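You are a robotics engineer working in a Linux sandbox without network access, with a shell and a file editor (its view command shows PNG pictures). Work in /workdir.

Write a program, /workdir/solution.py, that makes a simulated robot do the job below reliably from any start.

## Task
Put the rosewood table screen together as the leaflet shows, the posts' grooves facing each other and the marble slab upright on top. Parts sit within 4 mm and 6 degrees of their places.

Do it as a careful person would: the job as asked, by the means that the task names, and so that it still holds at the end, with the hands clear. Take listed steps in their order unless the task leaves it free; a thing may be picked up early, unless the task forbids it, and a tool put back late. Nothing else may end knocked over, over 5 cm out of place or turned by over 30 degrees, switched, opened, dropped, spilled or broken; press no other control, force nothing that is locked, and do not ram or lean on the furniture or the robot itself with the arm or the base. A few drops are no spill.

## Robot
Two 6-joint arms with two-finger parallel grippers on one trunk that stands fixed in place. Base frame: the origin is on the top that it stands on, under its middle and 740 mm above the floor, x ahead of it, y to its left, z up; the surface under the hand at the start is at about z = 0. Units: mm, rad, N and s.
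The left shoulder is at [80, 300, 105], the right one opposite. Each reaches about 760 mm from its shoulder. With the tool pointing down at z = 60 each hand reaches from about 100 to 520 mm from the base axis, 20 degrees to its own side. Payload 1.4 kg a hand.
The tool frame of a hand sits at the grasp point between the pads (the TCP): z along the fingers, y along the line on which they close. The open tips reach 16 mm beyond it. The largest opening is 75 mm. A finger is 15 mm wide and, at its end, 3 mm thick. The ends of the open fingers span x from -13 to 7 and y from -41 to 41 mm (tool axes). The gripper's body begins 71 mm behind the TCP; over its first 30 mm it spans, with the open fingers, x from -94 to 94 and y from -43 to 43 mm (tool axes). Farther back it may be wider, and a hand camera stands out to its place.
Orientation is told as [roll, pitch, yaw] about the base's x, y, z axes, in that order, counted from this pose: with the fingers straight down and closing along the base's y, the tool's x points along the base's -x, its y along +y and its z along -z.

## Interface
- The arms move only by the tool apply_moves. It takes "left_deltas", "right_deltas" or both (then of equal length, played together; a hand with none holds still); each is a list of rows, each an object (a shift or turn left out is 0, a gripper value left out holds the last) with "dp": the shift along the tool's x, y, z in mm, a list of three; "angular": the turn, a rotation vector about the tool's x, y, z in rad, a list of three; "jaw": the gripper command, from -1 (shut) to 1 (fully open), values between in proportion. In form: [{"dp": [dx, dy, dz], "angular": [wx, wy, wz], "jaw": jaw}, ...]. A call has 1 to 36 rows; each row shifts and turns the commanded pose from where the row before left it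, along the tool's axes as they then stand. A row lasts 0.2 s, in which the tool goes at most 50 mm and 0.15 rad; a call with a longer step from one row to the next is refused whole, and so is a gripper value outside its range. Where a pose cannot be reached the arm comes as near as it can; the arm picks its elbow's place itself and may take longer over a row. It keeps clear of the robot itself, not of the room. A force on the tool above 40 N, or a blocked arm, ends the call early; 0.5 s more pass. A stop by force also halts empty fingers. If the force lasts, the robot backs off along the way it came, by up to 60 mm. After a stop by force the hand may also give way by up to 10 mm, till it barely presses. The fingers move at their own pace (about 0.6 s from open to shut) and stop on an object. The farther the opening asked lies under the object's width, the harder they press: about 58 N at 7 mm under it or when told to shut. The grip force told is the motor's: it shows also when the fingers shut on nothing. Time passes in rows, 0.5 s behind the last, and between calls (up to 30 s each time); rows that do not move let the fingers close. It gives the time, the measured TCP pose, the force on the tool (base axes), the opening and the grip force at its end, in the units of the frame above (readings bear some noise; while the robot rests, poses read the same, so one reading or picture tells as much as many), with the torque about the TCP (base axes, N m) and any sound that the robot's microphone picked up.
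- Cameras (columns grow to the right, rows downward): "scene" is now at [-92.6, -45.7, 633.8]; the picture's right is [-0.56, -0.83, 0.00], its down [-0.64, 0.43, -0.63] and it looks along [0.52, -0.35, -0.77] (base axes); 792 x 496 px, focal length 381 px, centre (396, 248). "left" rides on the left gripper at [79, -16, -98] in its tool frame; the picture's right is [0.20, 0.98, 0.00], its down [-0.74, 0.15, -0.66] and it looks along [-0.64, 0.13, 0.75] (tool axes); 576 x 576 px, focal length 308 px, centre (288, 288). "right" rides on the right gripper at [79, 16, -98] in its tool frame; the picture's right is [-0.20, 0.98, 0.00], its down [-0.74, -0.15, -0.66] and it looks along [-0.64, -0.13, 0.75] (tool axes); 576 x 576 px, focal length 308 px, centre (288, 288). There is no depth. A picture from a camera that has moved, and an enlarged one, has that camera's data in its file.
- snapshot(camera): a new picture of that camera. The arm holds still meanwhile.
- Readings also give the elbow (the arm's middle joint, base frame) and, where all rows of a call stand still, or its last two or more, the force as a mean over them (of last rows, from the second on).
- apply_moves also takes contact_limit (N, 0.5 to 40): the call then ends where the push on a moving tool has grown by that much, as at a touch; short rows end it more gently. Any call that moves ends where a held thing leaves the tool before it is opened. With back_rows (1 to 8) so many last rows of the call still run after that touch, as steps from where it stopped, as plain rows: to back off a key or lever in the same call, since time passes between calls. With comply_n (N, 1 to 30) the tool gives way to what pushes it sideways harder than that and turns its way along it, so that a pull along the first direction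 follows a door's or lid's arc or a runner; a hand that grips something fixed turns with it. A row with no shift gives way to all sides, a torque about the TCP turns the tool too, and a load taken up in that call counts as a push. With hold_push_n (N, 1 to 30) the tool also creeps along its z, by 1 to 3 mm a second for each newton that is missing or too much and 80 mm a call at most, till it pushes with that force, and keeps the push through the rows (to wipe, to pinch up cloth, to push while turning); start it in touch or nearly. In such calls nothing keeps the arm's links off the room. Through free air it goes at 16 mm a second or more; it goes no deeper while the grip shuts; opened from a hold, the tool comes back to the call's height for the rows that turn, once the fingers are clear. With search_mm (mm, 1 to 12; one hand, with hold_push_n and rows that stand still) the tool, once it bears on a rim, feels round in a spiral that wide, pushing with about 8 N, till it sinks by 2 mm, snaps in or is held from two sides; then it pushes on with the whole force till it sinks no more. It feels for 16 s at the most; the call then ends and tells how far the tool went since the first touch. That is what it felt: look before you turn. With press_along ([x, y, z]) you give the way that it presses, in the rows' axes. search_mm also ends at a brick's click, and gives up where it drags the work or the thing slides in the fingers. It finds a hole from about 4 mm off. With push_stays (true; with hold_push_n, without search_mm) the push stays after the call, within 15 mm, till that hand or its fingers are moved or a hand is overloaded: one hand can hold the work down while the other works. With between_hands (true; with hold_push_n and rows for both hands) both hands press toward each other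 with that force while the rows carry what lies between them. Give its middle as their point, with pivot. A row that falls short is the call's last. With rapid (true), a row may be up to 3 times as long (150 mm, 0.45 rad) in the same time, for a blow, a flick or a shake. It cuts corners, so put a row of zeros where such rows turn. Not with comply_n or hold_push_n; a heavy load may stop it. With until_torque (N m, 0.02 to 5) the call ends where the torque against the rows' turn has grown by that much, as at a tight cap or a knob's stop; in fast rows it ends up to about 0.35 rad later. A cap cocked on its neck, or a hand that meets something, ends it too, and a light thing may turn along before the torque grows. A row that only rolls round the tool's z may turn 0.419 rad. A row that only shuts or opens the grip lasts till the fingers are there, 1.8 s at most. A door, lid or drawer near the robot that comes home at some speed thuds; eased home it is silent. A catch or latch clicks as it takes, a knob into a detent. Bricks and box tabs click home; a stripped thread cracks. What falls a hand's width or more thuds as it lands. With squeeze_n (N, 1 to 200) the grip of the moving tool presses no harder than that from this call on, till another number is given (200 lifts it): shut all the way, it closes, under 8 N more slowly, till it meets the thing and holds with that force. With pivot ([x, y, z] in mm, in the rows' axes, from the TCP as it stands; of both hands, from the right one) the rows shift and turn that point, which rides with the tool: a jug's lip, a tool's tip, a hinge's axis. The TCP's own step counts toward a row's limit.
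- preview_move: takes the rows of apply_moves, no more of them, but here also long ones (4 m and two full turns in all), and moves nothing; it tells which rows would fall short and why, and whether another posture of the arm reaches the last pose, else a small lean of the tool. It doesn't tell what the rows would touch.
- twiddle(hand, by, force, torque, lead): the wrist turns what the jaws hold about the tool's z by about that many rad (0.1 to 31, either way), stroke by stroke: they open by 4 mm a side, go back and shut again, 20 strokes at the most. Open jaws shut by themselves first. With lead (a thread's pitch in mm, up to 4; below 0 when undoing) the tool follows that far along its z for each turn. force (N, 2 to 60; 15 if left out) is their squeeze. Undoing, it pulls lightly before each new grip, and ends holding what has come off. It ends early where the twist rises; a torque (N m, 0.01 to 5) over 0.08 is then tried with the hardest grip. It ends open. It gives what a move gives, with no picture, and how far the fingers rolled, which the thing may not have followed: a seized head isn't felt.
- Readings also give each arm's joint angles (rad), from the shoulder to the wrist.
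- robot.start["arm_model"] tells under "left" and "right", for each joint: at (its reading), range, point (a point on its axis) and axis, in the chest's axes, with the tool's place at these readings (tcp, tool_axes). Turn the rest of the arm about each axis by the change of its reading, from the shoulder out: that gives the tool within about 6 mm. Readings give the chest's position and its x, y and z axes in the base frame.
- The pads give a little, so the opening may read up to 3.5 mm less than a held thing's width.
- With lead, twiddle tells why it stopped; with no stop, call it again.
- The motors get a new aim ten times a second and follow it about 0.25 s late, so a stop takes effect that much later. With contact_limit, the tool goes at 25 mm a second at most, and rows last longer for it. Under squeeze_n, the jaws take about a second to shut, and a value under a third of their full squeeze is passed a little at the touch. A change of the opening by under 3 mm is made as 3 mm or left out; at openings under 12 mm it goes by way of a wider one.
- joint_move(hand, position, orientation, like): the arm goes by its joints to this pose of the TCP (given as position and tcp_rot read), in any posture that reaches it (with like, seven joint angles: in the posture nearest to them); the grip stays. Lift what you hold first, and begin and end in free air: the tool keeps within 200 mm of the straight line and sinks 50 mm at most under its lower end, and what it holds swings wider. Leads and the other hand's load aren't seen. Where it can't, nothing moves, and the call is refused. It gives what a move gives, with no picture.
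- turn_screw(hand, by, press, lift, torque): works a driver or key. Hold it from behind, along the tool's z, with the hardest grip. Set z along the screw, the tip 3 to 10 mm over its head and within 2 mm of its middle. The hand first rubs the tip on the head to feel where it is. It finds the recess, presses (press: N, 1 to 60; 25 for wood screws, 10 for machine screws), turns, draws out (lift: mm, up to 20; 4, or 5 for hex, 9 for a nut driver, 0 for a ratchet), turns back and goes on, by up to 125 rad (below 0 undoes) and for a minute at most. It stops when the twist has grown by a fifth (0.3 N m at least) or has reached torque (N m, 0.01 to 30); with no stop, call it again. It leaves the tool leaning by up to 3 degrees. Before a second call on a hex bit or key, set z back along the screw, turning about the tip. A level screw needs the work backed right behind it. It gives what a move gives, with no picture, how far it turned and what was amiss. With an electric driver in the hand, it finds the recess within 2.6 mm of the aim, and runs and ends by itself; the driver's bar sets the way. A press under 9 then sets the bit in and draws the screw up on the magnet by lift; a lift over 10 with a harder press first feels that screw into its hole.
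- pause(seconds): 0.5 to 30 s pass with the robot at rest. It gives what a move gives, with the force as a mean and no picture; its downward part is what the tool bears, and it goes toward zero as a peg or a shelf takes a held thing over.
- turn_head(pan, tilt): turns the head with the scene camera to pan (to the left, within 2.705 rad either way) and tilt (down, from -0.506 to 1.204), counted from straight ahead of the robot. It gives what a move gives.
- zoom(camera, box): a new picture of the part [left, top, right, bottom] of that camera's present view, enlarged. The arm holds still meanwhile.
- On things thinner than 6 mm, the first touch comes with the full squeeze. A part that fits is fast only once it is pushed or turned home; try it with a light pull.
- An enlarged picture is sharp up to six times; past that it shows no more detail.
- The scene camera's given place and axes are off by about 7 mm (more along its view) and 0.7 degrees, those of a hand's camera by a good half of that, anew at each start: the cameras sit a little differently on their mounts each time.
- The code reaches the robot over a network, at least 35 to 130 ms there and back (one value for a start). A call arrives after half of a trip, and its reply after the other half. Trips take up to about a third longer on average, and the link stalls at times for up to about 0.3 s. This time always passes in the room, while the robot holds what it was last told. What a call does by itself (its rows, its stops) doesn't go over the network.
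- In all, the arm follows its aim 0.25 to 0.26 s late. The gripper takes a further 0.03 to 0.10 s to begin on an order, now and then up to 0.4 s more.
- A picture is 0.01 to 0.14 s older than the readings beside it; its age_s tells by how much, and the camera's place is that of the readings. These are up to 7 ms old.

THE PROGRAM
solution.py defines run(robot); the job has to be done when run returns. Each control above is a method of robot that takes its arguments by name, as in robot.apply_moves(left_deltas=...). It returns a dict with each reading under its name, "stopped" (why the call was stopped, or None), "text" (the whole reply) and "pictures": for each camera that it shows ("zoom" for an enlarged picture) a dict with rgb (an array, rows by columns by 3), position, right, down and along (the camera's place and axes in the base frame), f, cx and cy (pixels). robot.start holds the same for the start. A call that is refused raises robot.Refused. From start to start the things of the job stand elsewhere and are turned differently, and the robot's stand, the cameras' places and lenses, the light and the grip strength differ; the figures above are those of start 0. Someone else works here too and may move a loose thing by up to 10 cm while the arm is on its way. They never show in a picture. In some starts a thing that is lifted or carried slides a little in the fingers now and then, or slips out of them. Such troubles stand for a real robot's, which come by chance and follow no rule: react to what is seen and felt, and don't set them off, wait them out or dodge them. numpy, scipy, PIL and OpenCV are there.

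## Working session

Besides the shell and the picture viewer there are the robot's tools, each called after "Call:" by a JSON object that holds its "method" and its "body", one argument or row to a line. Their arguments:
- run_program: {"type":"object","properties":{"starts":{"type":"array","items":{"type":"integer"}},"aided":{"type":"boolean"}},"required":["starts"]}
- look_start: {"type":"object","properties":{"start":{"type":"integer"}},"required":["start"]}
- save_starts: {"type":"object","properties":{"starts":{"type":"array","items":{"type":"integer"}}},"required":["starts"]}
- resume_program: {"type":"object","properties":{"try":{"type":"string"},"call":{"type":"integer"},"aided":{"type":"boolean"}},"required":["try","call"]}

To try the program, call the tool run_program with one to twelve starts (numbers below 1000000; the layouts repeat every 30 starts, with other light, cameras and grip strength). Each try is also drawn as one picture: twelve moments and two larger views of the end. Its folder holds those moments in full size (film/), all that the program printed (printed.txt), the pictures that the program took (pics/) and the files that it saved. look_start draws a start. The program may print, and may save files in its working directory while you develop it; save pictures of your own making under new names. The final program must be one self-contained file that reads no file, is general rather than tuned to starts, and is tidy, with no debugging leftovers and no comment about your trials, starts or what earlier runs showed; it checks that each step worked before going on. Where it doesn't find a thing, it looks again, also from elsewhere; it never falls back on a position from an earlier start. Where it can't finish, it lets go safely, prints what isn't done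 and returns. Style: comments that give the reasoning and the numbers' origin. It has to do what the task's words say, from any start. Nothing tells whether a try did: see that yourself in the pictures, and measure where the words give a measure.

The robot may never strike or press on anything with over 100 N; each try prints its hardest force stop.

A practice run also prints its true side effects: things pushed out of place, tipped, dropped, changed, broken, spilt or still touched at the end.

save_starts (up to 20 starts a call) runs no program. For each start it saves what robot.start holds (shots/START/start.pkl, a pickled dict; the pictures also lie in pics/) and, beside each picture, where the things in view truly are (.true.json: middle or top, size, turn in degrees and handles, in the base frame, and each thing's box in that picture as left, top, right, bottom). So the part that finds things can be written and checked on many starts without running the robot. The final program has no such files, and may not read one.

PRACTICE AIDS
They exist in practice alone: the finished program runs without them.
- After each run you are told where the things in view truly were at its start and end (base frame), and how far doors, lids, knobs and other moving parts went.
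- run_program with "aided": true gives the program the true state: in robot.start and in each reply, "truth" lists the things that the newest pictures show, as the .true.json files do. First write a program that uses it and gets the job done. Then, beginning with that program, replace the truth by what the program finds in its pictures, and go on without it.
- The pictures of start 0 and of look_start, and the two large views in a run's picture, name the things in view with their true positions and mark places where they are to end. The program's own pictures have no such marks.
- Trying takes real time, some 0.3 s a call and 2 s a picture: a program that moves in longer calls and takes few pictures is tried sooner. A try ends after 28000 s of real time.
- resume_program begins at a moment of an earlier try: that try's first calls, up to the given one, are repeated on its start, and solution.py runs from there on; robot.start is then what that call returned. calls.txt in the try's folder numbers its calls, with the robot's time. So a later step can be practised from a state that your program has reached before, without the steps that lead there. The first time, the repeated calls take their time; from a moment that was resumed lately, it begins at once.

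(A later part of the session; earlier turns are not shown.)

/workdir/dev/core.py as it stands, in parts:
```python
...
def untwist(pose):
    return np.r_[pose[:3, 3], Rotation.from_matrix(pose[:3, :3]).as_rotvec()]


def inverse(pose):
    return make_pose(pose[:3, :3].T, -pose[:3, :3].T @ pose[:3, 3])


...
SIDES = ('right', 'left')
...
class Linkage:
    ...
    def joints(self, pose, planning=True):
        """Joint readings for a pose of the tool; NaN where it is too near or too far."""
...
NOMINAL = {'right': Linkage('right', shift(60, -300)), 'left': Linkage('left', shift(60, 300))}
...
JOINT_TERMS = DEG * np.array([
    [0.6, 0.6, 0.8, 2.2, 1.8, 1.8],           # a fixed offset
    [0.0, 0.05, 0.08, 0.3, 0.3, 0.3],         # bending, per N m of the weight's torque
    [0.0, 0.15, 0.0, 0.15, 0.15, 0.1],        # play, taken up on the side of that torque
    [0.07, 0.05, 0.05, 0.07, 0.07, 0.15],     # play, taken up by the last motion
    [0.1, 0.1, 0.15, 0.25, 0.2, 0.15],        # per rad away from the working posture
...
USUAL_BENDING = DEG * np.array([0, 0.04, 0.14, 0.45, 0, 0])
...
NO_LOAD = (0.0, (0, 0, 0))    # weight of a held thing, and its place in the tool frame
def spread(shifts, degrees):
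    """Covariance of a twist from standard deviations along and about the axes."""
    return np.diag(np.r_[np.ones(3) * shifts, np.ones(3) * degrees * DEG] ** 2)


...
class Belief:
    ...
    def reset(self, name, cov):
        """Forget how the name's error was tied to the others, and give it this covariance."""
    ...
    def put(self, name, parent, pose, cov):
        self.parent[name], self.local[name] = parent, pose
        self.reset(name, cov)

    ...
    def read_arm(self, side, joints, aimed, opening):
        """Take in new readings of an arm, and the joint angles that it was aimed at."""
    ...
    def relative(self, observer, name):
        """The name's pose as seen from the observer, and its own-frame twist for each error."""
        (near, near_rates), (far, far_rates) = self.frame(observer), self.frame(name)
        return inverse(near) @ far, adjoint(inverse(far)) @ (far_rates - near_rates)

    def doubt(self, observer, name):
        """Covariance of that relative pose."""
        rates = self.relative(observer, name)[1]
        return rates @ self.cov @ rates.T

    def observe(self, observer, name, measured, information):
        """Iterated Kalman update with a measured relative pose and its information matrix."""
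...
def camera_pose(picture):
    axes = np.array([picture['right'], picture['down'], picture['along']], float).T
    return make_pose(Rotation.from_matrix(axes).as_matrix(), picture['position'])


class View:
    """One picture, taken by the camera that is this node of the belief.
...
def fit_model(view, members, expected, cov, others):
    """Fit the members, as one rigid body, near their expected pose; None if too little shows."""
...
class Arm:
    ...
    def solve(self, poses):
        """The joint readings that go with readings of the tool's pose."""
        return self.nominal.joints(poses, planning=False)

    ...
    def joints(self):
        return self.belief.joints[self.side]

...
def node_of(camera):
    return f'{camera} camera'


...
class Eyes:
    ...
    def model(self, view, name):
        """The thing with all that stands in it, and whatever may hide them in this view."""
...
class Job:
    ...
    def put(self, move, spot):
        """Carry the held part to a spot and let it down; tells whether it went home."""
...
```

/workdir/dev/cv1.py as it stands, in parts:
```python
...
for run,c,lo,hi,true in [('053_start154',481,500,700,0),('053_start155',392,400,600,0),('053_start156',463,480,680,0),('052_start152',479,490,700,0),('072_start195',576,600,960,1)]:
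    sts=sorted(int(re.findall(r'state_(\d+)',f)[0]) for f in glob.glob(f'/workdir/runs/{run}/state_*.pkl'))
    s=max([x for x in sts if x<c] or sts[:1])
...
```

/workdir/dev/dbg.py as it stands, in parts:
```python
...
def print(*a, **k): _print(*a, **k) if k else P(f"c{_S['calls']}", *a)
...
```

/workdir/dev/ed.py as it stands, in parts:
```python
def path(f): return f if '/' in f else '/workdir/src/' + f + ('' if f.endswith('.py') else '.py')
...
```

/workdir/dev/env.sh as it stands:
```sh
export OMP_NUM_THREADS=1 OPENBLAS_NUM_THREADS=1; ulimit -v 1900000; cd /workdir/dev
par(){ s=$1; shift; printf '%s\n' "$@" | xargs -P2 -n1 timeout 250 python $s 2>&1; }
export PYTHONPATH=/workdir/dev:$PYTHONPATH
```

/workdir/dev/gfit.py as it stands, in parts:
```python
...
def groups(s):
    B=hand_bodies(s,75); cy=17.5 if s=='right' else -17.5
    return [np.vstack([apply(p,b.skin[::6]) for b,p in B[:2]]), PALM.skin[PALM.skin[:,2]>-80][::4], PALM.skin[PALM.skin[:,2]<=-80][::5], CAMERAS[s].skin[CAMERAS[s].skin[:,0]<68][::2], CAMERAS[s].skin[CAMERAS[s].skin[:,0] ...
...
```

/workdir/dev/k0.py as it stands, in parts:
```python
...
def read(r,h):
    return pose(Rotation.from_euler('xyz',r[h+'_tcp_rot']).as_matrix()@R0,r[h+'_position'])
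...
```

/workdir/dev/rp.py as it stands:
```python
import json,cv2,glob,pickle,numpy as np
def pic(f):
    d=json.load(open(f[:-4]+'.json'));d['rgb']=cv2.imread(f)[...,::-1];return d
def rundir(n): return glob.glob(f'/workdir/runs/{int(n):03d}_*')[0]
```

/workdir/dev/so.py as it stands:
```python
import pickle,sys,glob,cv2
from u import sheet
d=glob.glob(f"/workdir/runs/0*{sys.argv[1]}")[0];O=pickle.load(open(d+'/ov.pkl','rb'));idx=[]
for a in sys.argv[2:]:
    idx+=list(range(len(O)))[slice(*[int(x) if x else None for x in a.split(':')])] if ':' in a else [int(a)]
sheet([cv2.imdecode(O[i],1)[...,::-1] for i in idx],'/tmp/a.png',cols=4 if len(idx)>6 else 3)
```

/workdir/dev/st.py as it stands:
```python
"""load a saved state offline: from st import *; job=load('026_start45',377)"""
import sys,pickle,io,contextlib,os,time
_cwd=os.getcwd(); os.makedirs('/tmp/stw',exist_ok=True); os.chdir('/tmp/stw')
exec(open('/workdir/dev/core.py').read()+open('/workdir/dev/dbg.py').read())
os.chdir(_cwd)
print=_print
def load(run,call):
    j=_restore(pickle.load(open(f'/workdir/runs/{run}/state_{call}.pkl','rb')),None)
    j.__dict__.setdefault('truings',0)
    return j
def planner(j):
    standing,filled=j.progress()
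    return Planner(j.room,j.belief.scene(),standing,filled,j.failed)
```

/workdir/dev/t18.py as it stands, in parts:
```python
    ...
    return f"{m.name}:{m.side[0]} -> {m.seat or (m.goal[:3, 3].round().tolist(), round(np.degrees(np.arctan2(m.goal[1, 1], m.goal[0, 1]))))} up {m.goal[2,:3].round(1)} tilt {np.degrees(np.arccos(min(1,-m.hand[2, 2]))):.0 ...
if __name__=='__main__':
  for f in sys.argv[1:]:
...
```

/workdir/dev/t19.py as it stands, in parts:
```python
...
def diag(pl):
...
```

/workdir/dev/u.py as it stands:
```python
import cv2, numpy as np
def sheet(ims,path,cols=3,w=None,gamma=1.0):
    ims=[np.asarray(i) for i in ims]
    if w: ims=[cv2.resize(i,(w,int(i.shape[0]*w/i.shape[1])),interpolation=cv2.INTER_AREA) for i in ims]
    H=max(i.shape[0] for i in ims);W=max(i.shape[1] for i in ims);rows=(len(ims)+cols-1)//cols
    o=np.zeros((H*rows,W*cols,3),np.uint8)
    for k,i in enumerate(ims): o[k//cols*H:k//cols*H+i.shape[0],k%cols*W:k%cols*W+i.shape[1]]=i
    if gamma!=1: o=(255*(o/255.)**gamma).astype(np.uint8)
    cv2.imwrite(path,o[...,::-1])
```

View /workdir/runs/074_start201/film.png

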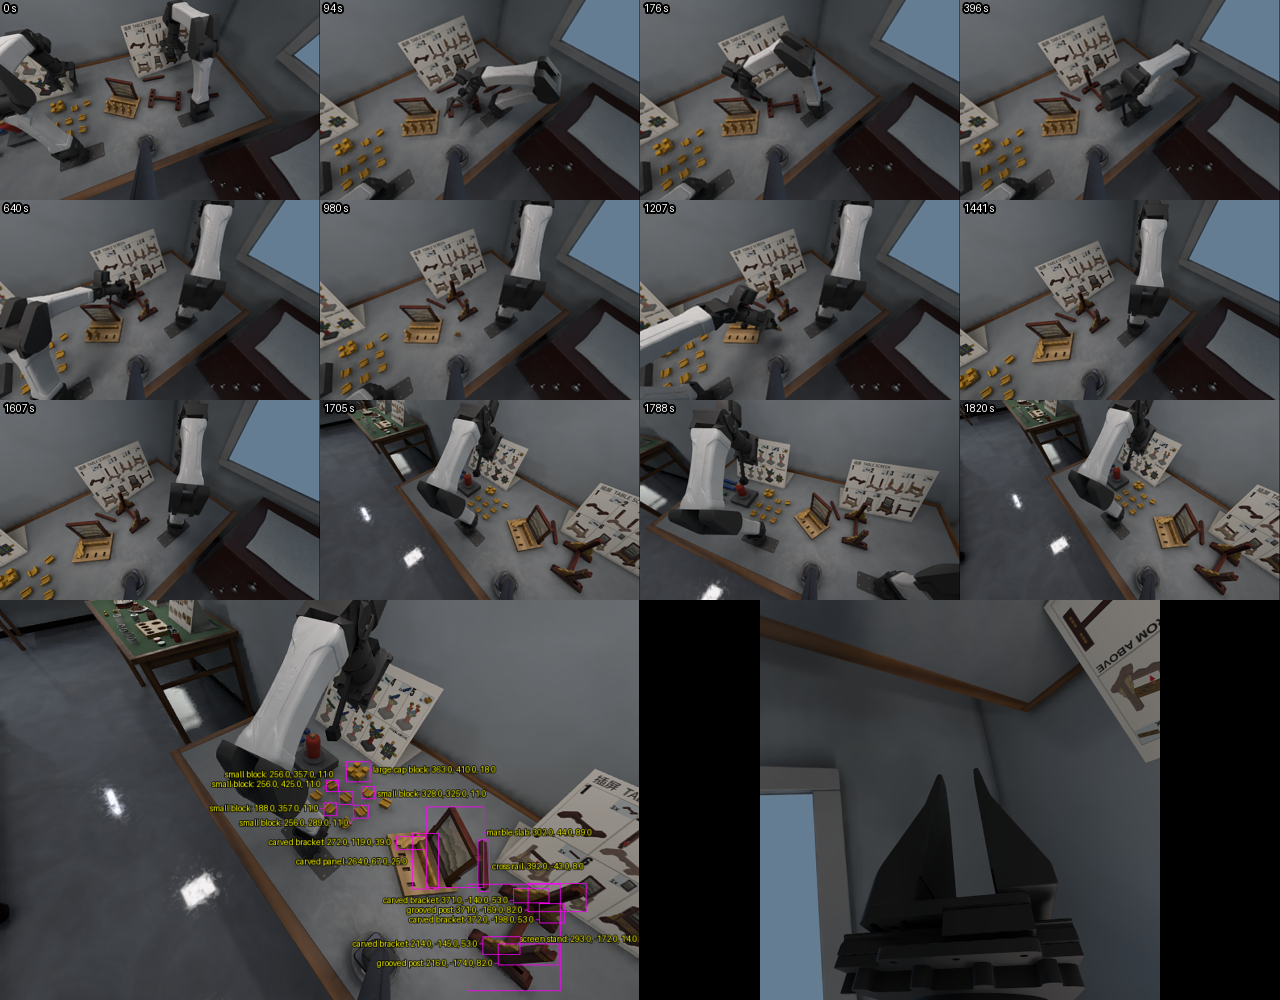

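```bash
cd /workdir/dev; . ./env.sh; ./lg 74_start201 232 268 | cut -c1-170; python so.py 74_start201 92:104
```

```text
[232] line to [221.1 -184.8 112. ] miss [-0.6 0.5 0.8] F [2.7 -1.4 0.4] w 17.1
[233] fit 86 c233 r post2 True-MOVED 0.59/0.65/0.75 sh0.48 f 351 [-0. 0.9 -0.4 -1.8 0. 0.1]
[233] fit 87 c233 r stand True 0.70/0.71 sh0.37 f 351 [0. 0.4 0.1 0. -0.1 0.2]
[234] line to [221.1 -186.6 106. ] miss [-0. 0.3 -0.1] F [0.6 1. 0.4] w 17.1
[234] settled [-0.2 0.5 -0. ] rot [-0.1 -0.2 0.1] F [0.6 1. 0.4]
[235] fit 88 c235 s post2 True 0.53/0.55/0.54 sh0.18 f 1205 [-0.1 -0.4 0.2 0.4 0. -0.1]
[235] fit 89 c235 s stand True 0.62/0.63 sh0.81 f 1205 [-0.1 -0.2 0.1 0. 0. -0.2]
[236] fit 90 c236 r post2 True 0.73/0.74/0.76 sh0.49 f 354 [-0. 0. 0. -0. 0. -0.]
[236] fit 91 c236 r stand True 0.68/0.69 sh0.36 f 354 [0.4 -0.3 -0.1 -0. -0. 0. ]
[237] line to [221.2 -186.3 105.8] miss [0.4 -0.1 0.3] F [1.6 -1.2 0.6] w 17.1
[237] settled [0.4 -0.1 0.3] rot [-0.1 -0. -0.1] F [1.6 -1.2 0.6]
[238] line to [221.2 -186.3 92.3] miss [-0. 0.5 0.4] F [-0.8 1. -0.3] w 17.1
[239] line to [221.2 -186.3 84.8] miss [0.4 0. 0.7] F [0.7 -0.2 0.6] w 17.1
[240] line to [221.2 -186.3 77.3] miss [-0.2 0.3 -2.6] F [-0.3 -0.1 4. ] w 17.1
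[241] line to [221.4 -186.6 79.9] miss [0.6 -0.2 -0.2] F [-2.1 1. -1.8] w 17.1
[242] jaw 34 -> 34.2
[243] line to [221.9 -204.5 88.9] miss [1.1 0.3 1. ] F [-1.9 0.8 -1.3] w 34.2
[244] line to [222.7 -236.7 105. ] miss [1.3 -0.9 0.5] F [-1.6 1.2 -2.3] w 34.2
[245] fit 92 c245 r stand True 0.52/0.51 sh0.75 f 420 [-0.2 0.4 0.1 -0.1 -0.1 -0.1]
[245] fit 93 c245 r post2 True 0.76/0.78/0.76/0.78 sh0.78 f 420 [-0.1 0.1 -0.3 -0.1 -0.1 -0. ]
[245] ## c245 823s plan(9s) bracket1:l -> bracket2 tilt 55 drop 0
[250] fit 94 c250 l stand True 0.34/0.36 sh0.84 f 308 [-7.7 3.3 0.4 -0.8 -0.2 -0.7]
[250] fit 95 c250 l rail True 0.72/0.71 sh0.20 f 308 [-1.1 -5. -0. 0. 0.1 0.1]
[254] fit 96 c254 l holder False 0.23/0.14 sh0.69 f 308 [-2.5 6.8 3.2 0.8 0.2 0.4]
[254] fit 97 c254 l stand True 0.34/0.40 sh0.76 f 308 [10.9 -2.7 7. -0.1 -1.3 1.2]
[254] fit 98 c254 l rail None-MOVED 0.07/0.63 sh0.25 f 308 [-17.7 21.6 0. -0. 0. 4.1]
[258] fit 99 c258 l holder True-MOVED 0.25/0.53 sh0.76 f 308 [-10.6 -2.1 16.8 -1.1 1.4 -0.5]
[258] fit 100 c258 l stand None 0.48/0.73 sh0.06 f 308 [-10.3 -1.3 -0.2 0. 0.1 -0.6]
[258] fit 101 c258 l rail False-MOVED 0.23/0.89 sh0.45 f 308 [3.2 -14.6 -0.1 -0. -0. -1.3]
[262] fit 102 c262 l holder True-MOVED 0.21/0.37 sh0.69 f 308 [-19.7 -8.9 -1.8 -1.1 1. 3.5]
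[262] fit 103 c262 l stand True 0.41/0.50 sh0.13 f 308 [-10.9 -6.3 0.3 -0.1 -0. -0.8]
[262] fit 104 c262 l rail True-MOVED 0.41/0.67 sh0.50 f 308 [-2.4 -43.9 -0.4 -0.1 -0.1 3. ]
[265] fit 105 c265 l holder False 0.18/0.28 sh0.73 f 308 [0.2 -0.1 0.3 -0.1 -0. -0. ]
[265] fit 106 c265 l stand True 0.36/0.40 sh0.48 f 308 [-2.3 3. -0.8 0.3 -0.5 0.4]
[268] fit 107 c268 l stand True-MOVED 0.36/0.56 sh0.62 f 308 [0.6 19.6 1.6 1.4 0.1 1. ]
[268] fit 108 c268 l rail True-MOVED 0.13/0.88 sh0.43 f 308 [-7.1 -8.6 -0. -0. 0. 0.2]
[268] ## c268 864s plan(5s) bracket1:l -> bracket2 tilt 55 drop 0
```

View /tmp/a.png

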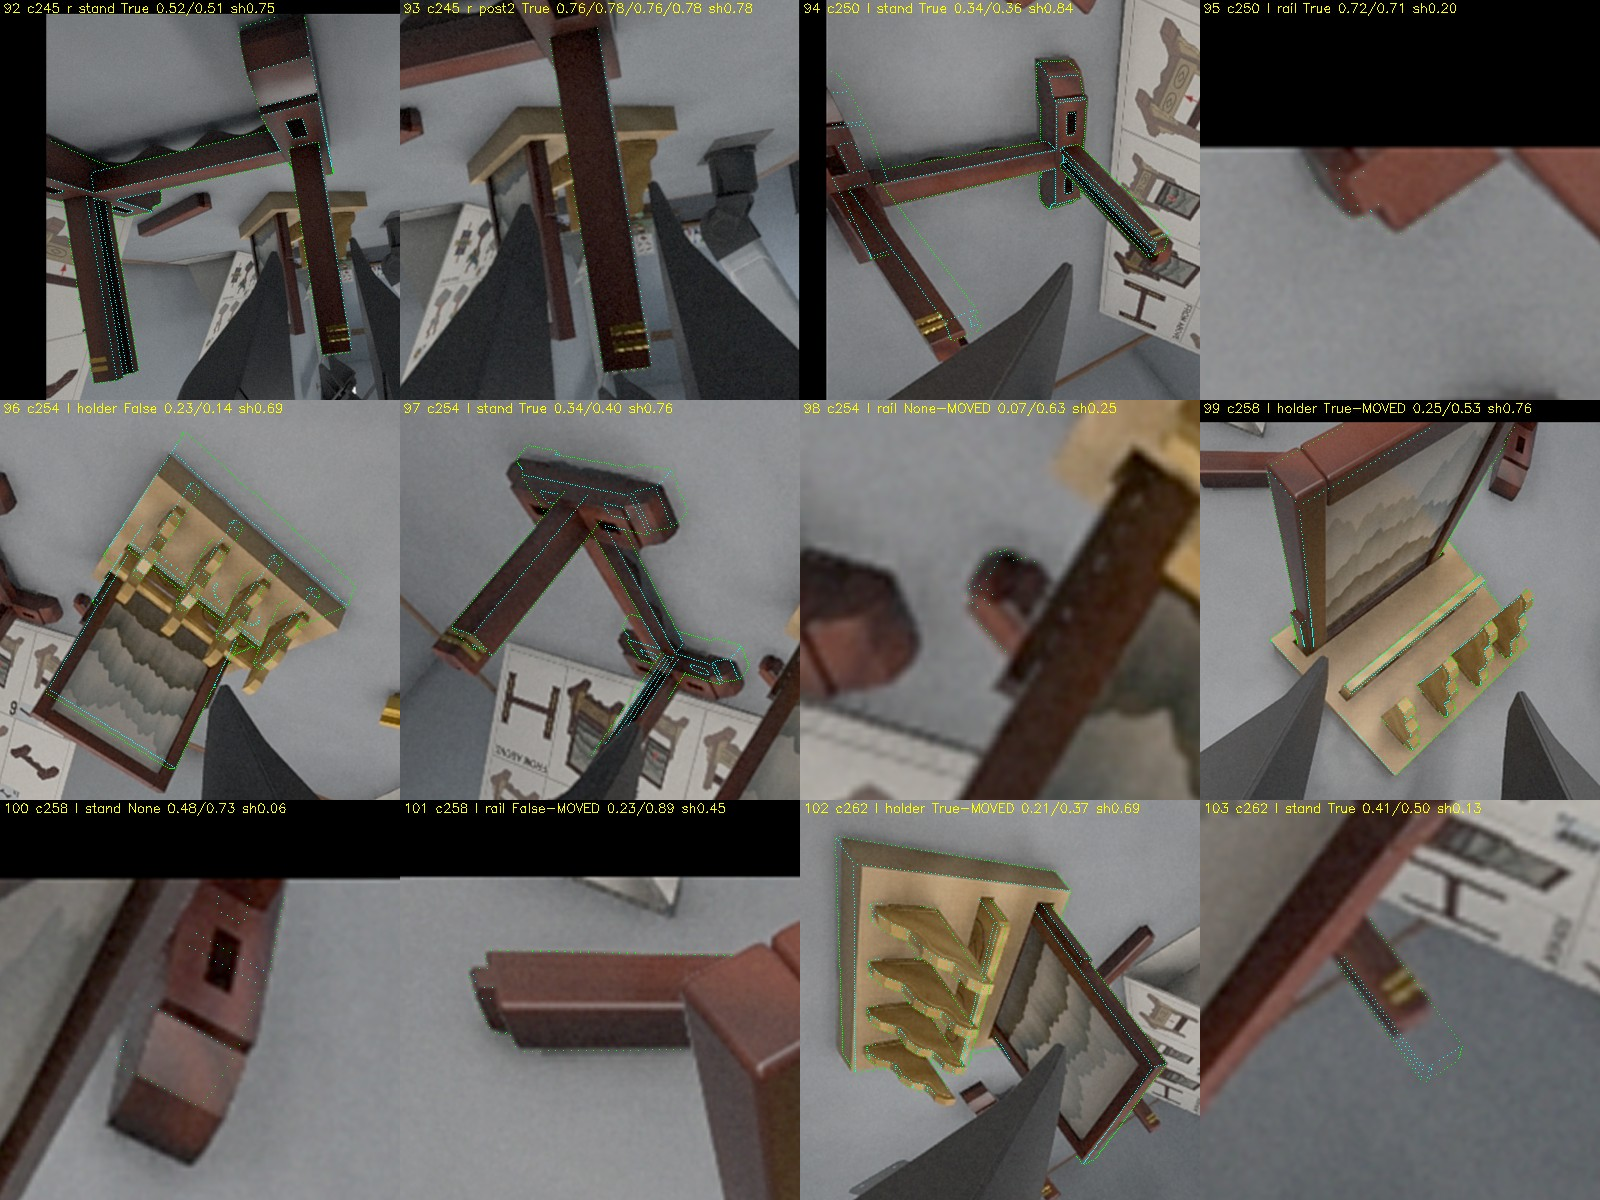

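```bash
cd /workdir; cat src/d_belief.py
```

```text
# ---------------------------------------------------------------------------------------------
# What is believed: where things are, and how the robot's readings err
# ---------------------------------------------------------------------------------------------

# A joint's true angle is its reading plus these terms.  Each row gives the spread, in degrees,
# for the six joints; the sizes come from fitting the terms to many views of a thing at rest.
JOINT_TERMS = DEG * np.array([
    [0.6, 0.6, 0.8, 2.2, 1.8, 1.8],           # a fixed offset
    [0.0, 0.05, 0.08, 0.3, 0.3, 0.3],         # bending, per N m of the weight's torque
    [0.0, 0.15, 0.0, 0.15, 0.15, 0.1],        # play, taken up on the side of that torque
    [0.07, 0.05, 0.05, 0.07, 0.07, 0.15],     # play, taken up by the last motion
    [0.1, 0.1, 0.15, 0.25, 0.2, 0.15],        # per rad away from the working posture
    [0.1, 0.07, 0.09, 0.15, 0.12, 0.15]])     # the rest, which holds only near one posture
USUAL_BENDING = DEG * np.array([0, 0.04, 0.14, 0.45, 0, 0])
WORKING_POSTURE = np.array([0, 0.3, 1.6, 0.8, 0, 0])
REST_RANGE = 0.6       # rad of joint motion over which that rest is forgotten
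# Rough weights in N: (link, weight, place in the link's frame).
LINK_WEIGHTS = ((1, 13.7, (0, 0, 132)), (2, 9.8, (122, 0, 30)), (3, 4.4, (0, 0, -74)),
                (4, 3.9, (0, 0, -30)), (6, 5.9, (-39, 0, -81)))
NO_LOAD = (0.0, (0, 0, 0))    # weight of a held thing, and its place in the tool frame


def spread(shifts, degrees):
    """Covariance of a twist from standard deviations along and about the axes."""
    return np.diag(np.r_[np.ones(3) * shifts, np.ones(3) * degrees * DEG] ** 2)


def on_table(name, pose, millimetres, degrees):
    """Covariance, in its own frame, of a thing that can only shift and turn on the table."""
    into = adjoint(make_pose(pose[:3, :3].T, shape_of(name).centre))
    return into @ spread([millimetres, millimetres, 0.1], np.array([0.05, 0.05, degrees])) @ into.T


class Belief:
    """An error-state Kalman filter over a tree of frames.

    Cameras and things are nodes with a pose relative to a parent: the base (None), a hand, the
    head, the holder or the stand.  A hand's pose follows from its arm's base, the joint readings
    and the error terms above.  One fit of a thing in a picture corrects everything on the way between the two.
    """

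    def __init__(self):
        self.cov = np.zeros((0, 0))
        self.slots, self.parent, self.local = {}, {}, {}
        self.terms, self.joints, self.lag, self.opening, self.load = {}, {}, {}, {}, {}
        for side in SIDES:
            self.reset(side, np.diag(JOINT_TERMS.ravel() ** 2))
            self.terms[side] = np.zeros(JOINT_TERMS.shape)
            self.terms[side][1] = USUAL_BENDING
            self.lag[side], self.load[side] = np.zeros(6), NO_LOAD
            # An arm's base was found up to 17 mm and 1 degree from where the readings have it.
            self.put(f'{side} base', None, NOMINAL[side].base, spread([12, 12, 5], np.array([0.4, 0.8, 0.2])))

    def reset(self, name, cov):
        """Forget how the name's error was tied to the others, and give it this covariance."""
        if name not in self.slots:
            self.slots[name] = slice(len(self.cov), len(self.cov) + len(cov))
            self.cov = np.pad(self.cov, (0, len(cov)))
        slot = self.slots[name]
        self.cov[slot], self.cov[:, slot] = 0, 0
        self.cov[slot, slot] = cov

    def put(self, name, parent, pose, cov):
        self.parent[name], self.local[name] = parent, pose
        self.reset(name, cov)

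    def hand_over(self, name, side, grasp):
        """Tie a thing to the hand that has gripped it: the pads centre it and square it up."""
        pose, rates = self.relative(side, name)
        free, slot = np.diag([1, 0, 1, 0, 1, 0]), self.slots[name]
        self.parent[name], self.local[name] = side, twist(free @ untwist(pose @ grasp)) @ inverse(grasp)
        rates = adjoint(grasp) @ free @ adjoint(pose) @ rates
        self.cov[slot] = rates @ self.cov
        self.cov[:, slot] = self.cov @ rates.T
        self.loosen(name, adjoint(grasp) @ spread(0.4, np.array([1.0, 0.6, 1.0])) @ adjoint(grasp).T)

    def relabel(self, name, symmetry):
        """Count a thing's pose in another frame, in which it looks the same."""
        slot, into = self.slots[name], adjoint(inverse(symmetry))
        self.local[name] = self.local[name] @ symmetry
        self.cov[slot] = into @ self.cov[slot]
        self.cov[:, slot] = self.cov[:, slot] @ into.T

    def drop(self, name):
        for member in self.family(name):
            del self.parent[member], self.local[member]

    def loosen(self, name, cov):
        self.cov[self.slots[name], self.slots[name]] += cov

    def things(self):
        return [name for name in self.parent if kind_of(name) in SHAPES]

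    def family(self, name):
        return [name] + [other for other in self.things() if self.parent[other] == name]

    def scene(self):
        """Poses in the base frame of all things that are not in a hand."""
        return {name: self.pose(name) for name in self.things() if self.parent[name] not in SIDES}

    def read_arm(self, side, joints, aimed, opening):
        """Take in new readings of an arm, and the joint angles that it was aimed at."""
        moved = np.linalg.norm(joints - self.joints.get(side, joints))
        keep = np.exp(-moved / REST_RANGE)
        rest = slice(self.slots[side].stop - 6, self.slots[side].stop)
        self.terms[side][-1] *= keep
        self.cov[rest] *= keep
        self.cov[:, rest] *= keep
        self.cov[rest, rest] += (1 - keep ** 2) * np.diag(JOINT_TERMS[-1] ** 2)
        self.joints[side], self.opening[side] = joints, opening
        self.lag[side] = np.tanh(np.nan_to_num(aimed - joints) / 0.004)

    def torques(self, side, q):
        """N m with which the weights turn each joint at these readings."""
        links, torque = NOMINAL[side].links(q), np.zeros(6)
        for link, weight, place in (*LINK_WEIGHTS, (6, *self.load[side])):
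            point = links[link][:3] @ [*place, 1]
            for joint in range(min(link + 1, 6)):
                arm, axis = point - links[joint][:3, 3], links[joint][:3, JOINT_AXES[joint]]
                torque[joint] += weight * (arm[0] * axis[1] - arm[1] * axis[0]) / 1000
        return torque

    def factors(self, side, q):
        """What each error term is multiplied by at these joint readings."""
        torque = self.torques(side, q)
        return np.array([np.ones(6), torque, np.tanh(torque / 0.04), self.lag[side],
                         q - WORKING_POSTURE, np.ones(6)])

    def linkage(self, side, near=WORKING_POSTURE):
        """The arm's true kinematics near a posture."""
        return Linkage(side, self.local[f'{side} base'], (self.terms[side] * self.factors(side, near)).sum(0))

    def frame(self, name):
        """Pose in the base frame, and its twist there for each error of the state."""
        if name is None:
            return np.eye(4), np.zeros((6, len(self.cov)))
        if name in SIDES:
            q, rates = self.joints[name], self.frame(f'{name} base')[1]
            factors, links = self.factors(name, q), self.linkage(name, q).links(q)
            axes = np.array([adjoint(link)[:, 3 + axis] for link, axis in zip(links, JOINT_AXES)]).T
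            rates[:, self.slots[name]] = np.hstack([axes * row for row in factors])
            return links[-1], rates
        pose, rates = self.frame(self.parent[name])
        pose = pose @ self.local[name]
        rates[:, self.slots[name]] = adjoint(pose)
        return pose, rates

    def pose(self, name):
        if name is None:
            return np.eye(4)
        if name in SIDES:
            return self.linkage(name, self.joints[name]).tool(self.joints[name])
        return self.pose(self.parent[name]) @ self.local[name]

    def relative(self, observer, name):
        """The name's pose as seen from the observer, and its own-frame twist for each error."""
        (near, near_rates), (far, far_rates) = self.frame(observer), self.frame(name)
        return inverse(near) @ far, adjoint(inverse(far)) @ (far_rates - near_rates)

    def doubt(self, observer, name):
        """Covariance of that relative pose."""
        rates = self.relative(observer, name)[1]
        return rates @ self.cov @ rates.T

    def observe(self, observer, name, measured, information):
        """Iterated Kalman update with a measured relative pose and its information matrix."""
        applied = np.zeros(len(self.cov))
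        for _ in range(3):
            pose, rates = self.relative(observer, name)
            linked = self.cov @ rates.T
            gain = linked @ np.linalg.solve(np.eye(6) + information @ rates @ linked, information)
            step = gain @ (untwist(inverse(pose) @ measured) + rates @ applied) - applied
            applied += step
            for node in self.parent:
                self.local[node] = self.local[node] @ twist(step[self.slots[node]])
            for side in SIDES:
                self.terms[side] += step[self.slots[side]].reshape(JOINT_TERMS.shape)
        self.cov -= gain @ linked.T
        self.cov = (self.cov + self.cov.T) / 2

    def bodies(self):
        """Name, body and pose of everything that can stand in a camera's way."""
        found = [(name, shape_of(name), self.pose(name)) for name in self.things()]
        for side in SIDES:
            q = self.joints[side]
            found += [(side, *piece) for piece in self.linkage(side, q).bodies(q, self.opening[side])]
        return found + [('trunk', *piece) for piece in self.fixed_bodies()]

    def fixed_bodies(self):
        return [(TRUNK, np.eye(4))] + [(TURRET, self.local[f'{side} base']) for side in SIDES]
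```

```bash
cd /workdir/dev; . ./env.sh; cat > first.py <<'EOF'
import glob,re,collections
rows=[]
for f in sorted(glob.glob('/workdir/runs/0[5-7]*/log.txt')):
    L=open(f).read().split('\n'); run=f.split('/')[3]
    if not any('plan(' in l and int(re.match(r'\[(\d+)\]',l).group(1))<110 for l in L if l.startswith('[')): continue
    seen=collections.defaultdict(list); dis=[]
    last=None
    for l in L:
        m=re.match(r'\[(\d+)\]\s+fit \d+ c\d+ (\w) (stand|holder) (\S+) ([\d./]+) sh([\d.]+) f (\d+) \[(.*)\]',l)
        if not m: continue
        c,cam,name,res,sup,sh,f_,off=m.groups(); off=[float(x) for x in off.split()]
        if cam in 'lr':
            if len(seen[cam])<2 and float(sh)>0.25: seen[cam].append(f"{name[0]} {res} {sup} d{sum(x*x for x in off[:3])**.5:.0f} r{sum(x*x for x in off[3:])**.5:.1f}")
            last=(int(c),cam,name) if res=='False' else last
        elif last and last[2]==name and int(c)-last[0]<=3 and res=='True': dis.append(f'{last[1]}{name[0]}{c}'); last=None
    bad=[f'{k}: '+' | '.join(v) for k,v in seen.items() if max(map(float,v[0].split()[2].split('/')))<0.5 or 'MOVED' in v[0]]
    if bad or dis: print(run,bad,'DIS',dis[:8])
    rows.append(len(seen))
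print(len(rows),sum(rows))
EOF
python first.py; grep -n "left" ../runs/074_start201/calls.txt | head -3; ls ../runs/074_start201/pics | grep left.png | head
```

```text
053_start156 ['r: h True-MOVED 0.21/0.58 d19 r3.0 | s True 0.76/0.76 d15 r2.6'] DIS []
057_start162 ['r: h True-MOVED 0.44/0.68 d30 r4.3 | s True 0.74/0.74 d7 r2.0'] DIS []
057_start169 ['r: s True-MOVED 0.35/0.67 d23 r2.1 | h True 0.62/0.62 d13 r1.5'] DIS []
061_start171 ['l: h True 0.31/0.24 d33 r4.4 | s True 0.43/0.46 d3 r1.3'] DIS []
072_start192 ['r: h True-MOVED 0.42/0.68 d36 r3.9 | s True 0.79/0.79 d16 r1.9', 'l: s True 0.44/0.44 d31 r7.5 | s True 0.44/0.44 d0 r0.1'] DIS ['rs523']
072_start193 ['l: s True 0.49/0.48 d18 r2.7 | s True 0.50/0.50 d0 r0.0'] DIS []
072_start194 ['l: s True 0.41/0.41 d11 r1.5 | s True 0.43/0.43 d0 r0.2'] DIS []
074_start201 ['l: h True-MOVED 0.25/0.38 d44 r4.9 | s True 0.35/0.33 d28 r1.3'] DIS ['lh331', 'lh334', 'lh372', 'lh410', 'lh413', 'lh417', 'lh435', 'lh445']
074_start209 ['l: s True 0.40/0.40 d19 r2.5 | s True 0.54/0.55 d2 r0.7'] DIS []
47 86
000_left.png
009_left.png
039_left.png
1011_left.png
1083_left.png
1119_left.png
1128_left.png
1139_left.png
1185_left.png
1220_left.png
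```

```bash
cd /workdir/dev; . ./env.sh; ./lg 74_start201 0 62 | grep -E "fit|##" | cut -c1-150 | head -50
```

```text
[8] ## take stock
[13] fit 0 c13 s holder id 0.26/0.59 sh0.71 f 1291 [12.4 -6.9 -4.1 0.1 -0.3 -0.8]
[14] fit 1 c14 s leaflet1 id 0.84 sh0.75 f 751 [7.8 6.8 0.4 -0.1 -0. 4.7]
[17] fit 2 c17 s leaflet2 id 0.13 sh0.21 f 1211 [40. -11.7 0.8 -0. 0. 3.7]
[18] fit 3 c18 s leaflet2 id 0.07 sh0.21 f 1375 [9.3 11.5 -1.9 0. -0. -8.4]
[21] fit 4 c21 s stand id 0.79/0.79 sh1.00 f 1478 [-0.3 -1.3 -0.3 -0.1 -0. 1.4]
[22] fit 5 c22 s post1 id 0.31/0.68/0.74 sh1.00 f 1486 [-0.2 -8.4 -0.6 -2.3 -0.1 0. ]
[23] fit 6 c23 s rail id 0.83/0.34/0.34 sh1.00 f 1478 [0.2 4.8 -0.2 -0. 0. 0.6]
[24] fit 7 c24 s post2 id 0.10/0.10 sh0.78 f 1486 [0.1 -6.4 0.5 2.6 -0. 0. ]
[25] fit 8 c25 s post2 id 0.27/0.18 sh0.74 f 1486 [0.1 -8. -1.3 -0.8 -0. 0. ]
[26] fit 9 c26 s post2 id 0.16/0.23 sh1.00 f 1478 [0.2 15.4 -1.7 0.6 0. -0. ]
[29] fit 10 c29 r holder True 0.68/0.68 sh0.46 f 308 [-4.2 -3.6 0.9 1.8 -2.5 2. ]
[29] fit 11 c29 r stand True 0.77/0.77 sh0.41 f 308 [0.2 -0.4 -0.2 0. 0. -0. ]
[29] fit 12 c29 r rail True 0.54/0.56 sh0.18 f 308 [0.3 0.3 0. -0. -0. -0.1]
[35] fit 13 c35 l holder True-MOVED 0.25/0.38 sh0.45 f 308 [-14.1 29.8 -29.4 -0.2 3.4 3.5]
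[35] fit 14 c35 l stand True 0.35/0.33 sh0.95 f 308 [9.6 -26. -2.7 0.1 -0.7 1.1]
[35] fit 15 c35 l post1 True-MOVED 0.47/0.59 sh1.00 f 308 [0.7 -0.3 9.5 0.1 0.1 0.2]
[35] fit 16 c35 l rail True-MOVED 0.28/0.59 sh0.39 f 308 [6.6 14.4 0.4 0.1 -0. 0.1]
[36] fit 17 c36 l post2 id 0.48/0.50 sh1.00 f 1544 [0. -3.2 -5. -2.4 -0.1 0.1]
[42] ## c42 195s plan(116s) rail:r -> ([400.0, -250.0], -105) tilt 15 drop 0
[45] fit 18 c45 r holder True 0.54/0.54 sh0.67 f 308 [9.1 -6.2 -3.2 -0.4 0.5 -0.4]
[45] fit 19 c45 r stand True-MOVED 0.13/0.66 sh0.83 f 308 [6. 9.7 1.6 -0.1 0.2 1. ]
[45] fit 20 c45 r rail True-MOVED 0.74/0.84 sh0.70 f 308 [-11.3 -5.9 -0.1 -0. 0. 0.9]
[48] fit 21 c48 r holder True-MOVED 0.25/0.55 sh0.40 f 308 [16. -1.6 -1.9 0. -0.3 -1.5]
[48] fit 22 c48 r stand None 0.21/0.29 sh0.05 f 308 [0.7 -3. 0. -0.1 -0. -0.3]
[48] fit 23 c48 r rail True 0.75/0.93 sh0.11 f 308 [-1.7 2. 0.5 0.1 0. -0.2]
[52] fit 24 c52 r holder True 0.60/0.60 sh0.56 f 308 [16.7 -5.8 -0.3 -3.1 -1.2 2.2]
[52] fit 25 c52 r stand True 0.32/0.53 sh0.13 f 308 [-1.1 -2.3 1.4 -0.1 0.3 0.2]
[52] fit 26 c52 r rail True 0.54/0.64 sh0.21 f 308 [0.1 -0.7 -0.6 -0.2 0. -0. ]
[57] fit 27 c57 r holder True-MOVED 0.47/0.58 sh0.79 f 308 [-2.5 -12.1 -8.1 -0.8 0.2 0.2]
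[57] fit 28 c57 r stand True-MOVED 0.23/0.68 sh0.48 f 308 [-8.5 -2.7 -0.9 0.1 -0. -1.3]
[57] fit 29 c57 r rail True 0.84/0.82 sh0.42 f 308 [2.3 -0.8 -0.2 -0. 0. 0.1]
[60] fit 30 c60 r holder True 0.61/0.59 sh0.70 f 308 [6.6 -3.2 -3.1 -0. -0.5 0.3]
[60] fit 31 c60 r stand True 0.64/0.65 sh0.53 f 308 [0.1 -1.6 -0.8 -0.1 -0.1 0.1]
```

```bash
cd /workdir/dev; . ./env.sh; cat ../src/h_arm.py | sed -n 1,75p; cat ../runs/074_start201/pics/039_left.json | head -c 600; ls ../runs/074_start201/state_* | head -30
```

```text
# ---------------------------------------------------------------------------------------------
# Moving an arm
# ---------------------------------------------------------------------------------------------

MOST_ROWS = 36
CREEP = 3.0            # mm a row; at this even pace the joints' friction stays the same
RUN_UP = 12.0          # mm of such motion after which the friction has settled
# N mm per rad, from pressing on the table.  The wrist is little more than a hinge.
STIFFNESS = np.array([80e3, 80e3, 80e3, 8e3, 8e3, 8e3])
# rad by which friction holds each joint short of its aim, and more for each N m that it bears;
# from moving the joints to and fro.
FRICTION = np.array([4, 3, 4, 5, 5, 5]) / 1000
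FRICTION_PER_TORQUE = np.array([0, 1.2, 0.3, 0, 0, 0]) / 1000


class Arm:
    """Goals are true poses of the tool.  The aim sent to the motors differs from the goal by the
    believed error of the readings, and by a lead that makes up for friction and sag."""

    def __init__(self, robot, belief, side):
        self.robot, self.belief, self.side, self.nominal = robot, belief, side, NOMINAL[side]
        self.mirror = np.array([-1, 1, 1, 1, -1, -1]) if side == 'left' else np.ones(6)
        self.squeezing = False
        self.restart(robot.start)
        # At the start the fingertips are within some millimetres of where they are read.
        belief.observe(None, side, self.aim, np.diag([1, 1, 1, 0, 0, 0]) / 4.0 ** 2)

    def reading(self, reply):
        rotation = Rotation.from_euler('xyz', reply[f'{self.side}_tcp_rot']).as_matrix()
        return make_pose(rotation, reply[f'{self.side}_position']) @ FINGERS_DOWN

    def solve(self, poses):
        """The joint readings that go with readings of the tool's pose."""
        return self.nominal.joints(poses, planning=False)

    def restart(self, reply):
        """At the start, after a stop and after falling short, the robot aims at where the arm is."""
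        self.aim = self.reading(reply)
        self.note(reply)
        self.goal, self.heading, self.lead = self.joints(), np.zeros(6), np.zeros(6)

    def note(self, reply):
        """Take in a reply.  Joint and tool readings bear separate noise, so both are used."""
        told = np.array(reply[f'{self.side}_joint angles'])
        told = self.mirror * np.r_[told[[0, 1, 3, 4]], np.pi / 2 - told[5], -told[6]]
        solved = self.solve(self.reading(reply))
        self.note_joints(told if np.isnan(solved).any() else (told + solved) / 2,
                         reply[f'{self.side}_gripper_width'])

    def note_joints(self, joints, opening):
        self.belief.read_arm(self.side, joints, self.solve(self.aim), opening)

    def pose(self):
        return self.belief.pose(self.side)

    def joints(self):
        return self.belief.joints[self.side]

    def opening(self):
        return self.belief.opening[self.side]

    def check(self, reply):
        if reply['stopped']:
            self.restart(reply)
            raise Trouble(f"the {self.side} arm was {reply['stopped']}")
        if 'short by' in reply['text']:
            self.restart(reply)
        self.note(reply)

    def play(self, rows):
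        self.check(self.robot.apply_moves(**{f'{self.side}_deltas': rows}))

    def anchor(self):
        """Rows only add to the robot's own aim, which is not told; a joint move sets it outright."""
        q = self.goal * self.mirror
{"position": [241.1, 83.7, 287.7], "right": [0.4609, -0.8393, 0.2883], "down": [-0.7948, -0.246, 0.5548], "along": [-0.3948, -0.4849, -0.7804], "f": 308.3, "cx": 288.0, "cy": 288.0, "age_s": 0.04}../runs/074_start201/state_1038.pkl
../runs/074_start201/state_116.pkl
../runs/074_start201/state_1273.pkl
../runs/074_start201/state_149.pkl
../runs/074_start201/state_176.pkl
../runs/074_start201/state_210.pkl
../runs/074_start201/state_245.pkl
../runs/074_start201/state_268.pkl
../runs/074_start201/state_286.pkl
../runs/074_start201/state_323.pkl
../runs/074_start201/state_362.pkl
../runs/074_start201/state_42.pkl
../runs/074_start201/state_440.pkl
../runs/074_start201/state_528.pkl
../runs/074_start201/state_558.pkl
../runs/074_start201/state_597.pkl
../runs/074_start201/state_64.pkl
../runs/074_start201/state_682.pkl
../runs/074_start201/state_89.pkl
../runs/074_start201/state_908.pkl
```

```bash
cd /workdir/dev; . ./env.sh; cat > fl.py <<'EOF'
from st import *
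import st
from rp import pic
import glob,re,json
def fresh(j,run,side):
    b=j.belief; e=j.eyes
    b.reset(side,np.diag(JOINT_TERMS.ravel()**2)); b.terms[side]=np.zeros(JOINT_TERMS.shape); b.terms[side][1]=USUAL_BENDING
    b.put(f'{side} base',None,NOMINAL[side].base,spread([12,12,5],np.array([0.4,0.8,0.2])))
    b.put(node_of(side),side,e.mounts[side],spread([2.5,2.5,5],0.3)); b.load[side]=NO_LOAD
    p0=json.load(open(f'/workdir/runs/{run}/pics/000_{side}.json')); T=camera_pose(p0)@inverse(e.mounts[side])
    q=NOMINAL[side].joints(T,planning=False); b.read_arm(side,q,q,75)
    b.observe(None,side,T,np.diag([1,1,1,0,0,0])/16)
def cases(pat='0[5-7]*',most=2):
  for d in sorted(glob.glob(f'/workdir/runs/{pat}')):
    run=d.split('/')[-1]
    sts=sorted(int(re.findall(r'state_(\d+)',f)[0]) for f in glob.glob(d+'/state_*.pkl'))
    if not sts or sts[0]>110 or not os.path.exists(d+'/pics/000_left.json'): continue
    for side in SIDES:
        ns=sorted(int(os.path.basename(f).split('_')[0]) for f in glob.glob(d+f'/pics/*_{side}.png'))
        ns=[n for n in ns if n>15][:most]
        for n in ns:
            s=min(sts,key=lambda s:abs(s+8-n))
            try: j=load(run,s)
            except Exception as ex: continue
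            b=j.belief; fresh(j,run,side)
            p=pic(d+f'/pics/{n:03d}_{side}.png'); q=NOMINAL[side].joints(camera_pose(p)@inverse(j.eyes.mounts[side]),planning=False)
            if not np.isfinite(q).all(): continue
            o=SIDES[1-SIDES.index(side)]; b.joints[o]=j.room.parked[o]
            b.read_arm(side,q,q,75)
            yield run,side,n,j,View(node_of(side),p)
if __name__=='__main__':
  for run,side,n,j,v in cases(sys.argv[1]):
    b=j.belief;e=j.eyes
    for name in ('holder','stand'):
        if name not in b.parent: continue
        exp=b.relative(v.camera,name)[0]; cov=b.doubt(v.camera,name)+spread(1,0.3); mem,oth=e.model(v,name)
        t=time.time(); f=fit_model(v,mem,exp,cov,oth); t=time.time()-t
        if not f or f.shown<0.25: continue
        g=fit_model(v,mem,f.pose,0.5*cov,oth); h=fit_model(v,mem,exp,2.5*cov,oth)
        best=max([x for x in (f,g,h) if x],key=lambda x:x.support); off=untwist(inverse(exp)@best.pose)
        print(run,side[0],n,name,f'sh{f.shown:.2f} t{t:.1f}',*[f'{x.support:.2f}' if x else '-' for x in (f,g,h)],'chi2',round(off@np.linalg.solve(cov,off),1),'sd',np.sqrt(cov.diagonal()[:3]).round(0),'off',(off*[1,1,1,57,57,57]).round(0),'<<<' if best.support>f.support+0.08 else '',flush=True)
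EOF
(python fl.py '07[24]*' > /tmp/fl1.txt 2>&1 &  python fl.py '0[56]*' > /tmp/fl2.txt 2>&1; wait); cat /tmp/fl1.txt /tmp/fl2.txt | awk '{n++} /<<</{print} END{print n}'; grep start201 /tmp/fl1.txt; cat /tmp/fl?.txt | awk '{for(i=1;i<=NF;i++) if($i=="chi2") print $(i+1)}' | sort -n | awk '{a[NR]=$1} END{print a[int(NR*.5)],a[int(NR*.75)],a[int(NR*.9)],a[int(NR*.97)],a[NR]}'
```

```text
072_start192 l 771 holder sh0.38 t0.2 0.30 0.65 0.45 chi2 6.2 sd [10. 11.  7.] off [  0. -26.   3.  -4.  -2.  -2.] <<<
072_start192 l 771 stand sh0.46 t0.3 0.20 0.43 0.20 chi2 26.0 sd [15. 12. 20.] off [ -4. -43.  50.  -7.  -3.  -2.] <<<
074_start201 l 39 holder sh0.43 t0.2 0.21 0.41 0.25 chi2 32.0 sd [12. 15.  8.] off [ -2.  24. -21.  -2.   0.   3.] <<<
074_start201 l 39 stand sh0.72 t0.2 0.60 0.77 0.58 chi2 7.4 sd [16. 13. 12.] off [ 38.  -2. -15.   3.  -2.   3.] <<<
074_start204 l 367 holder sh0.90 t0.2 0.58 0.67 0.67 chi2 5.3 sd [ 9.  8. 10.] off [  6. -12.  -3.  -2.  -1.  -0.] <<<
074_start206 l 43 stand sh0.83 t0.2 0.24 0.74 0.74 chi2 12.3 sd [12. 14.  8.] off [-17. -22.   2.  -2.  -1.  -5.] <<<
074_start206 l 259 stand sh0.56 t0.2 0.55 0.55 0.67 chi2 11.2 sd [11.  7. 13.] off [11. -9. -9. -0. -7. -2.] <<<
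074_start207 r 48 holder sh0.57 t0.2 0.35 0.59 0.37 chi2 8.9 sd [12.  9. 15.] off [ 12.  -9. -23.  -4.  -1.   1.] <<<
061_start171 l 40 holder sh0.43 t0.2 0.34 0.62 0.34 chi2 6.3 sd [12. 15.  8.] off [-8. 33. -4.  2.  2.  3.] <<<
061_start171 l 40 stand sh0.74 t0.2 0.63 0.78 0.62 chi2 7.7 sd [16. 13. 12.] off [ 35.  -8. -18.   2.  -2.   4.] <<<
061_start176 l 54 stand sh0.82 t0.2 0.25 0.72 0.72 chi2 14.2 sd [12. 14.  8.] off [19. 18.  7.  2.  1. -6.] <<<
061_start177 r 43 holder sh0.58 t0.2 0.37 0.59 0.58 chi2 9.9 sd [12.  9. 15.] off [  1.  -7. -24.  -3.  -2.   2.] <<<
061_start179 r 50 holder sh0.60 t0.3 0.40 0.65 0.65 chi2 4.9 sd [11.  8.  9.] off [24.  3.  0. -0. -2. -3.] <<<
063_start183 l 211 stand sh0.87 t0.2 0.41 0.59 0.59 chi2 6.1 sd [10.  8. 13.] off [ 14.   9. -14.   1.  -5.   1.] <<<
218
074_start201 r 31 holder sh0.46 t0.2 0.68 0.68 0.68 chi2 7.6 sd [ 8.  7. 12.] off [  6. -10.   1.   2.  -3.   1.] 
074_start201 r 31 stand sh0.41 t0.1 0.78 0.78 0.78 chi2 3.4 sd [7. 7. 7.] off [-1.  1. -3. -2. -1.  2.] 
074_start201 r 52 holder sh0.67 t0.2 0.54 0.53 0.53 chi2 6.7 sd [10.  7. 13.] off [  6. -13.  -5.   0.  -2.   1.] 
074_start201 r 52 stand sh0.83 t0.2 0.67 0.67 0.67 chi2 4.1 sd [7. 9. 7.] off [-4. -0. -1. -3.  0.  2.] 
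074_start201 l 39 holder sh0.43 t0.2 0.21 0.41 0.25 chi2 32.0 sd [12. 15.  8.] off [ -2.  24. -21.  -2.   0.   3.] <<<
074_start201 l 39 stand sh0.72 t0.2 0.60 0.77 0.58 chi2 7.4 sd [16. 13. 12.] off [ 38.  -2. -15.   3.  -2.   3.] <<<
074_start201 l 280 stand sh0.80 t0.3 0.64 0.64 0.64 chi2 5.8 sd [14. 16. 10.] off [  1.  14. -12.   2.   2.   2.] 
4.2 6.4 9.1 13.1 40.1
```

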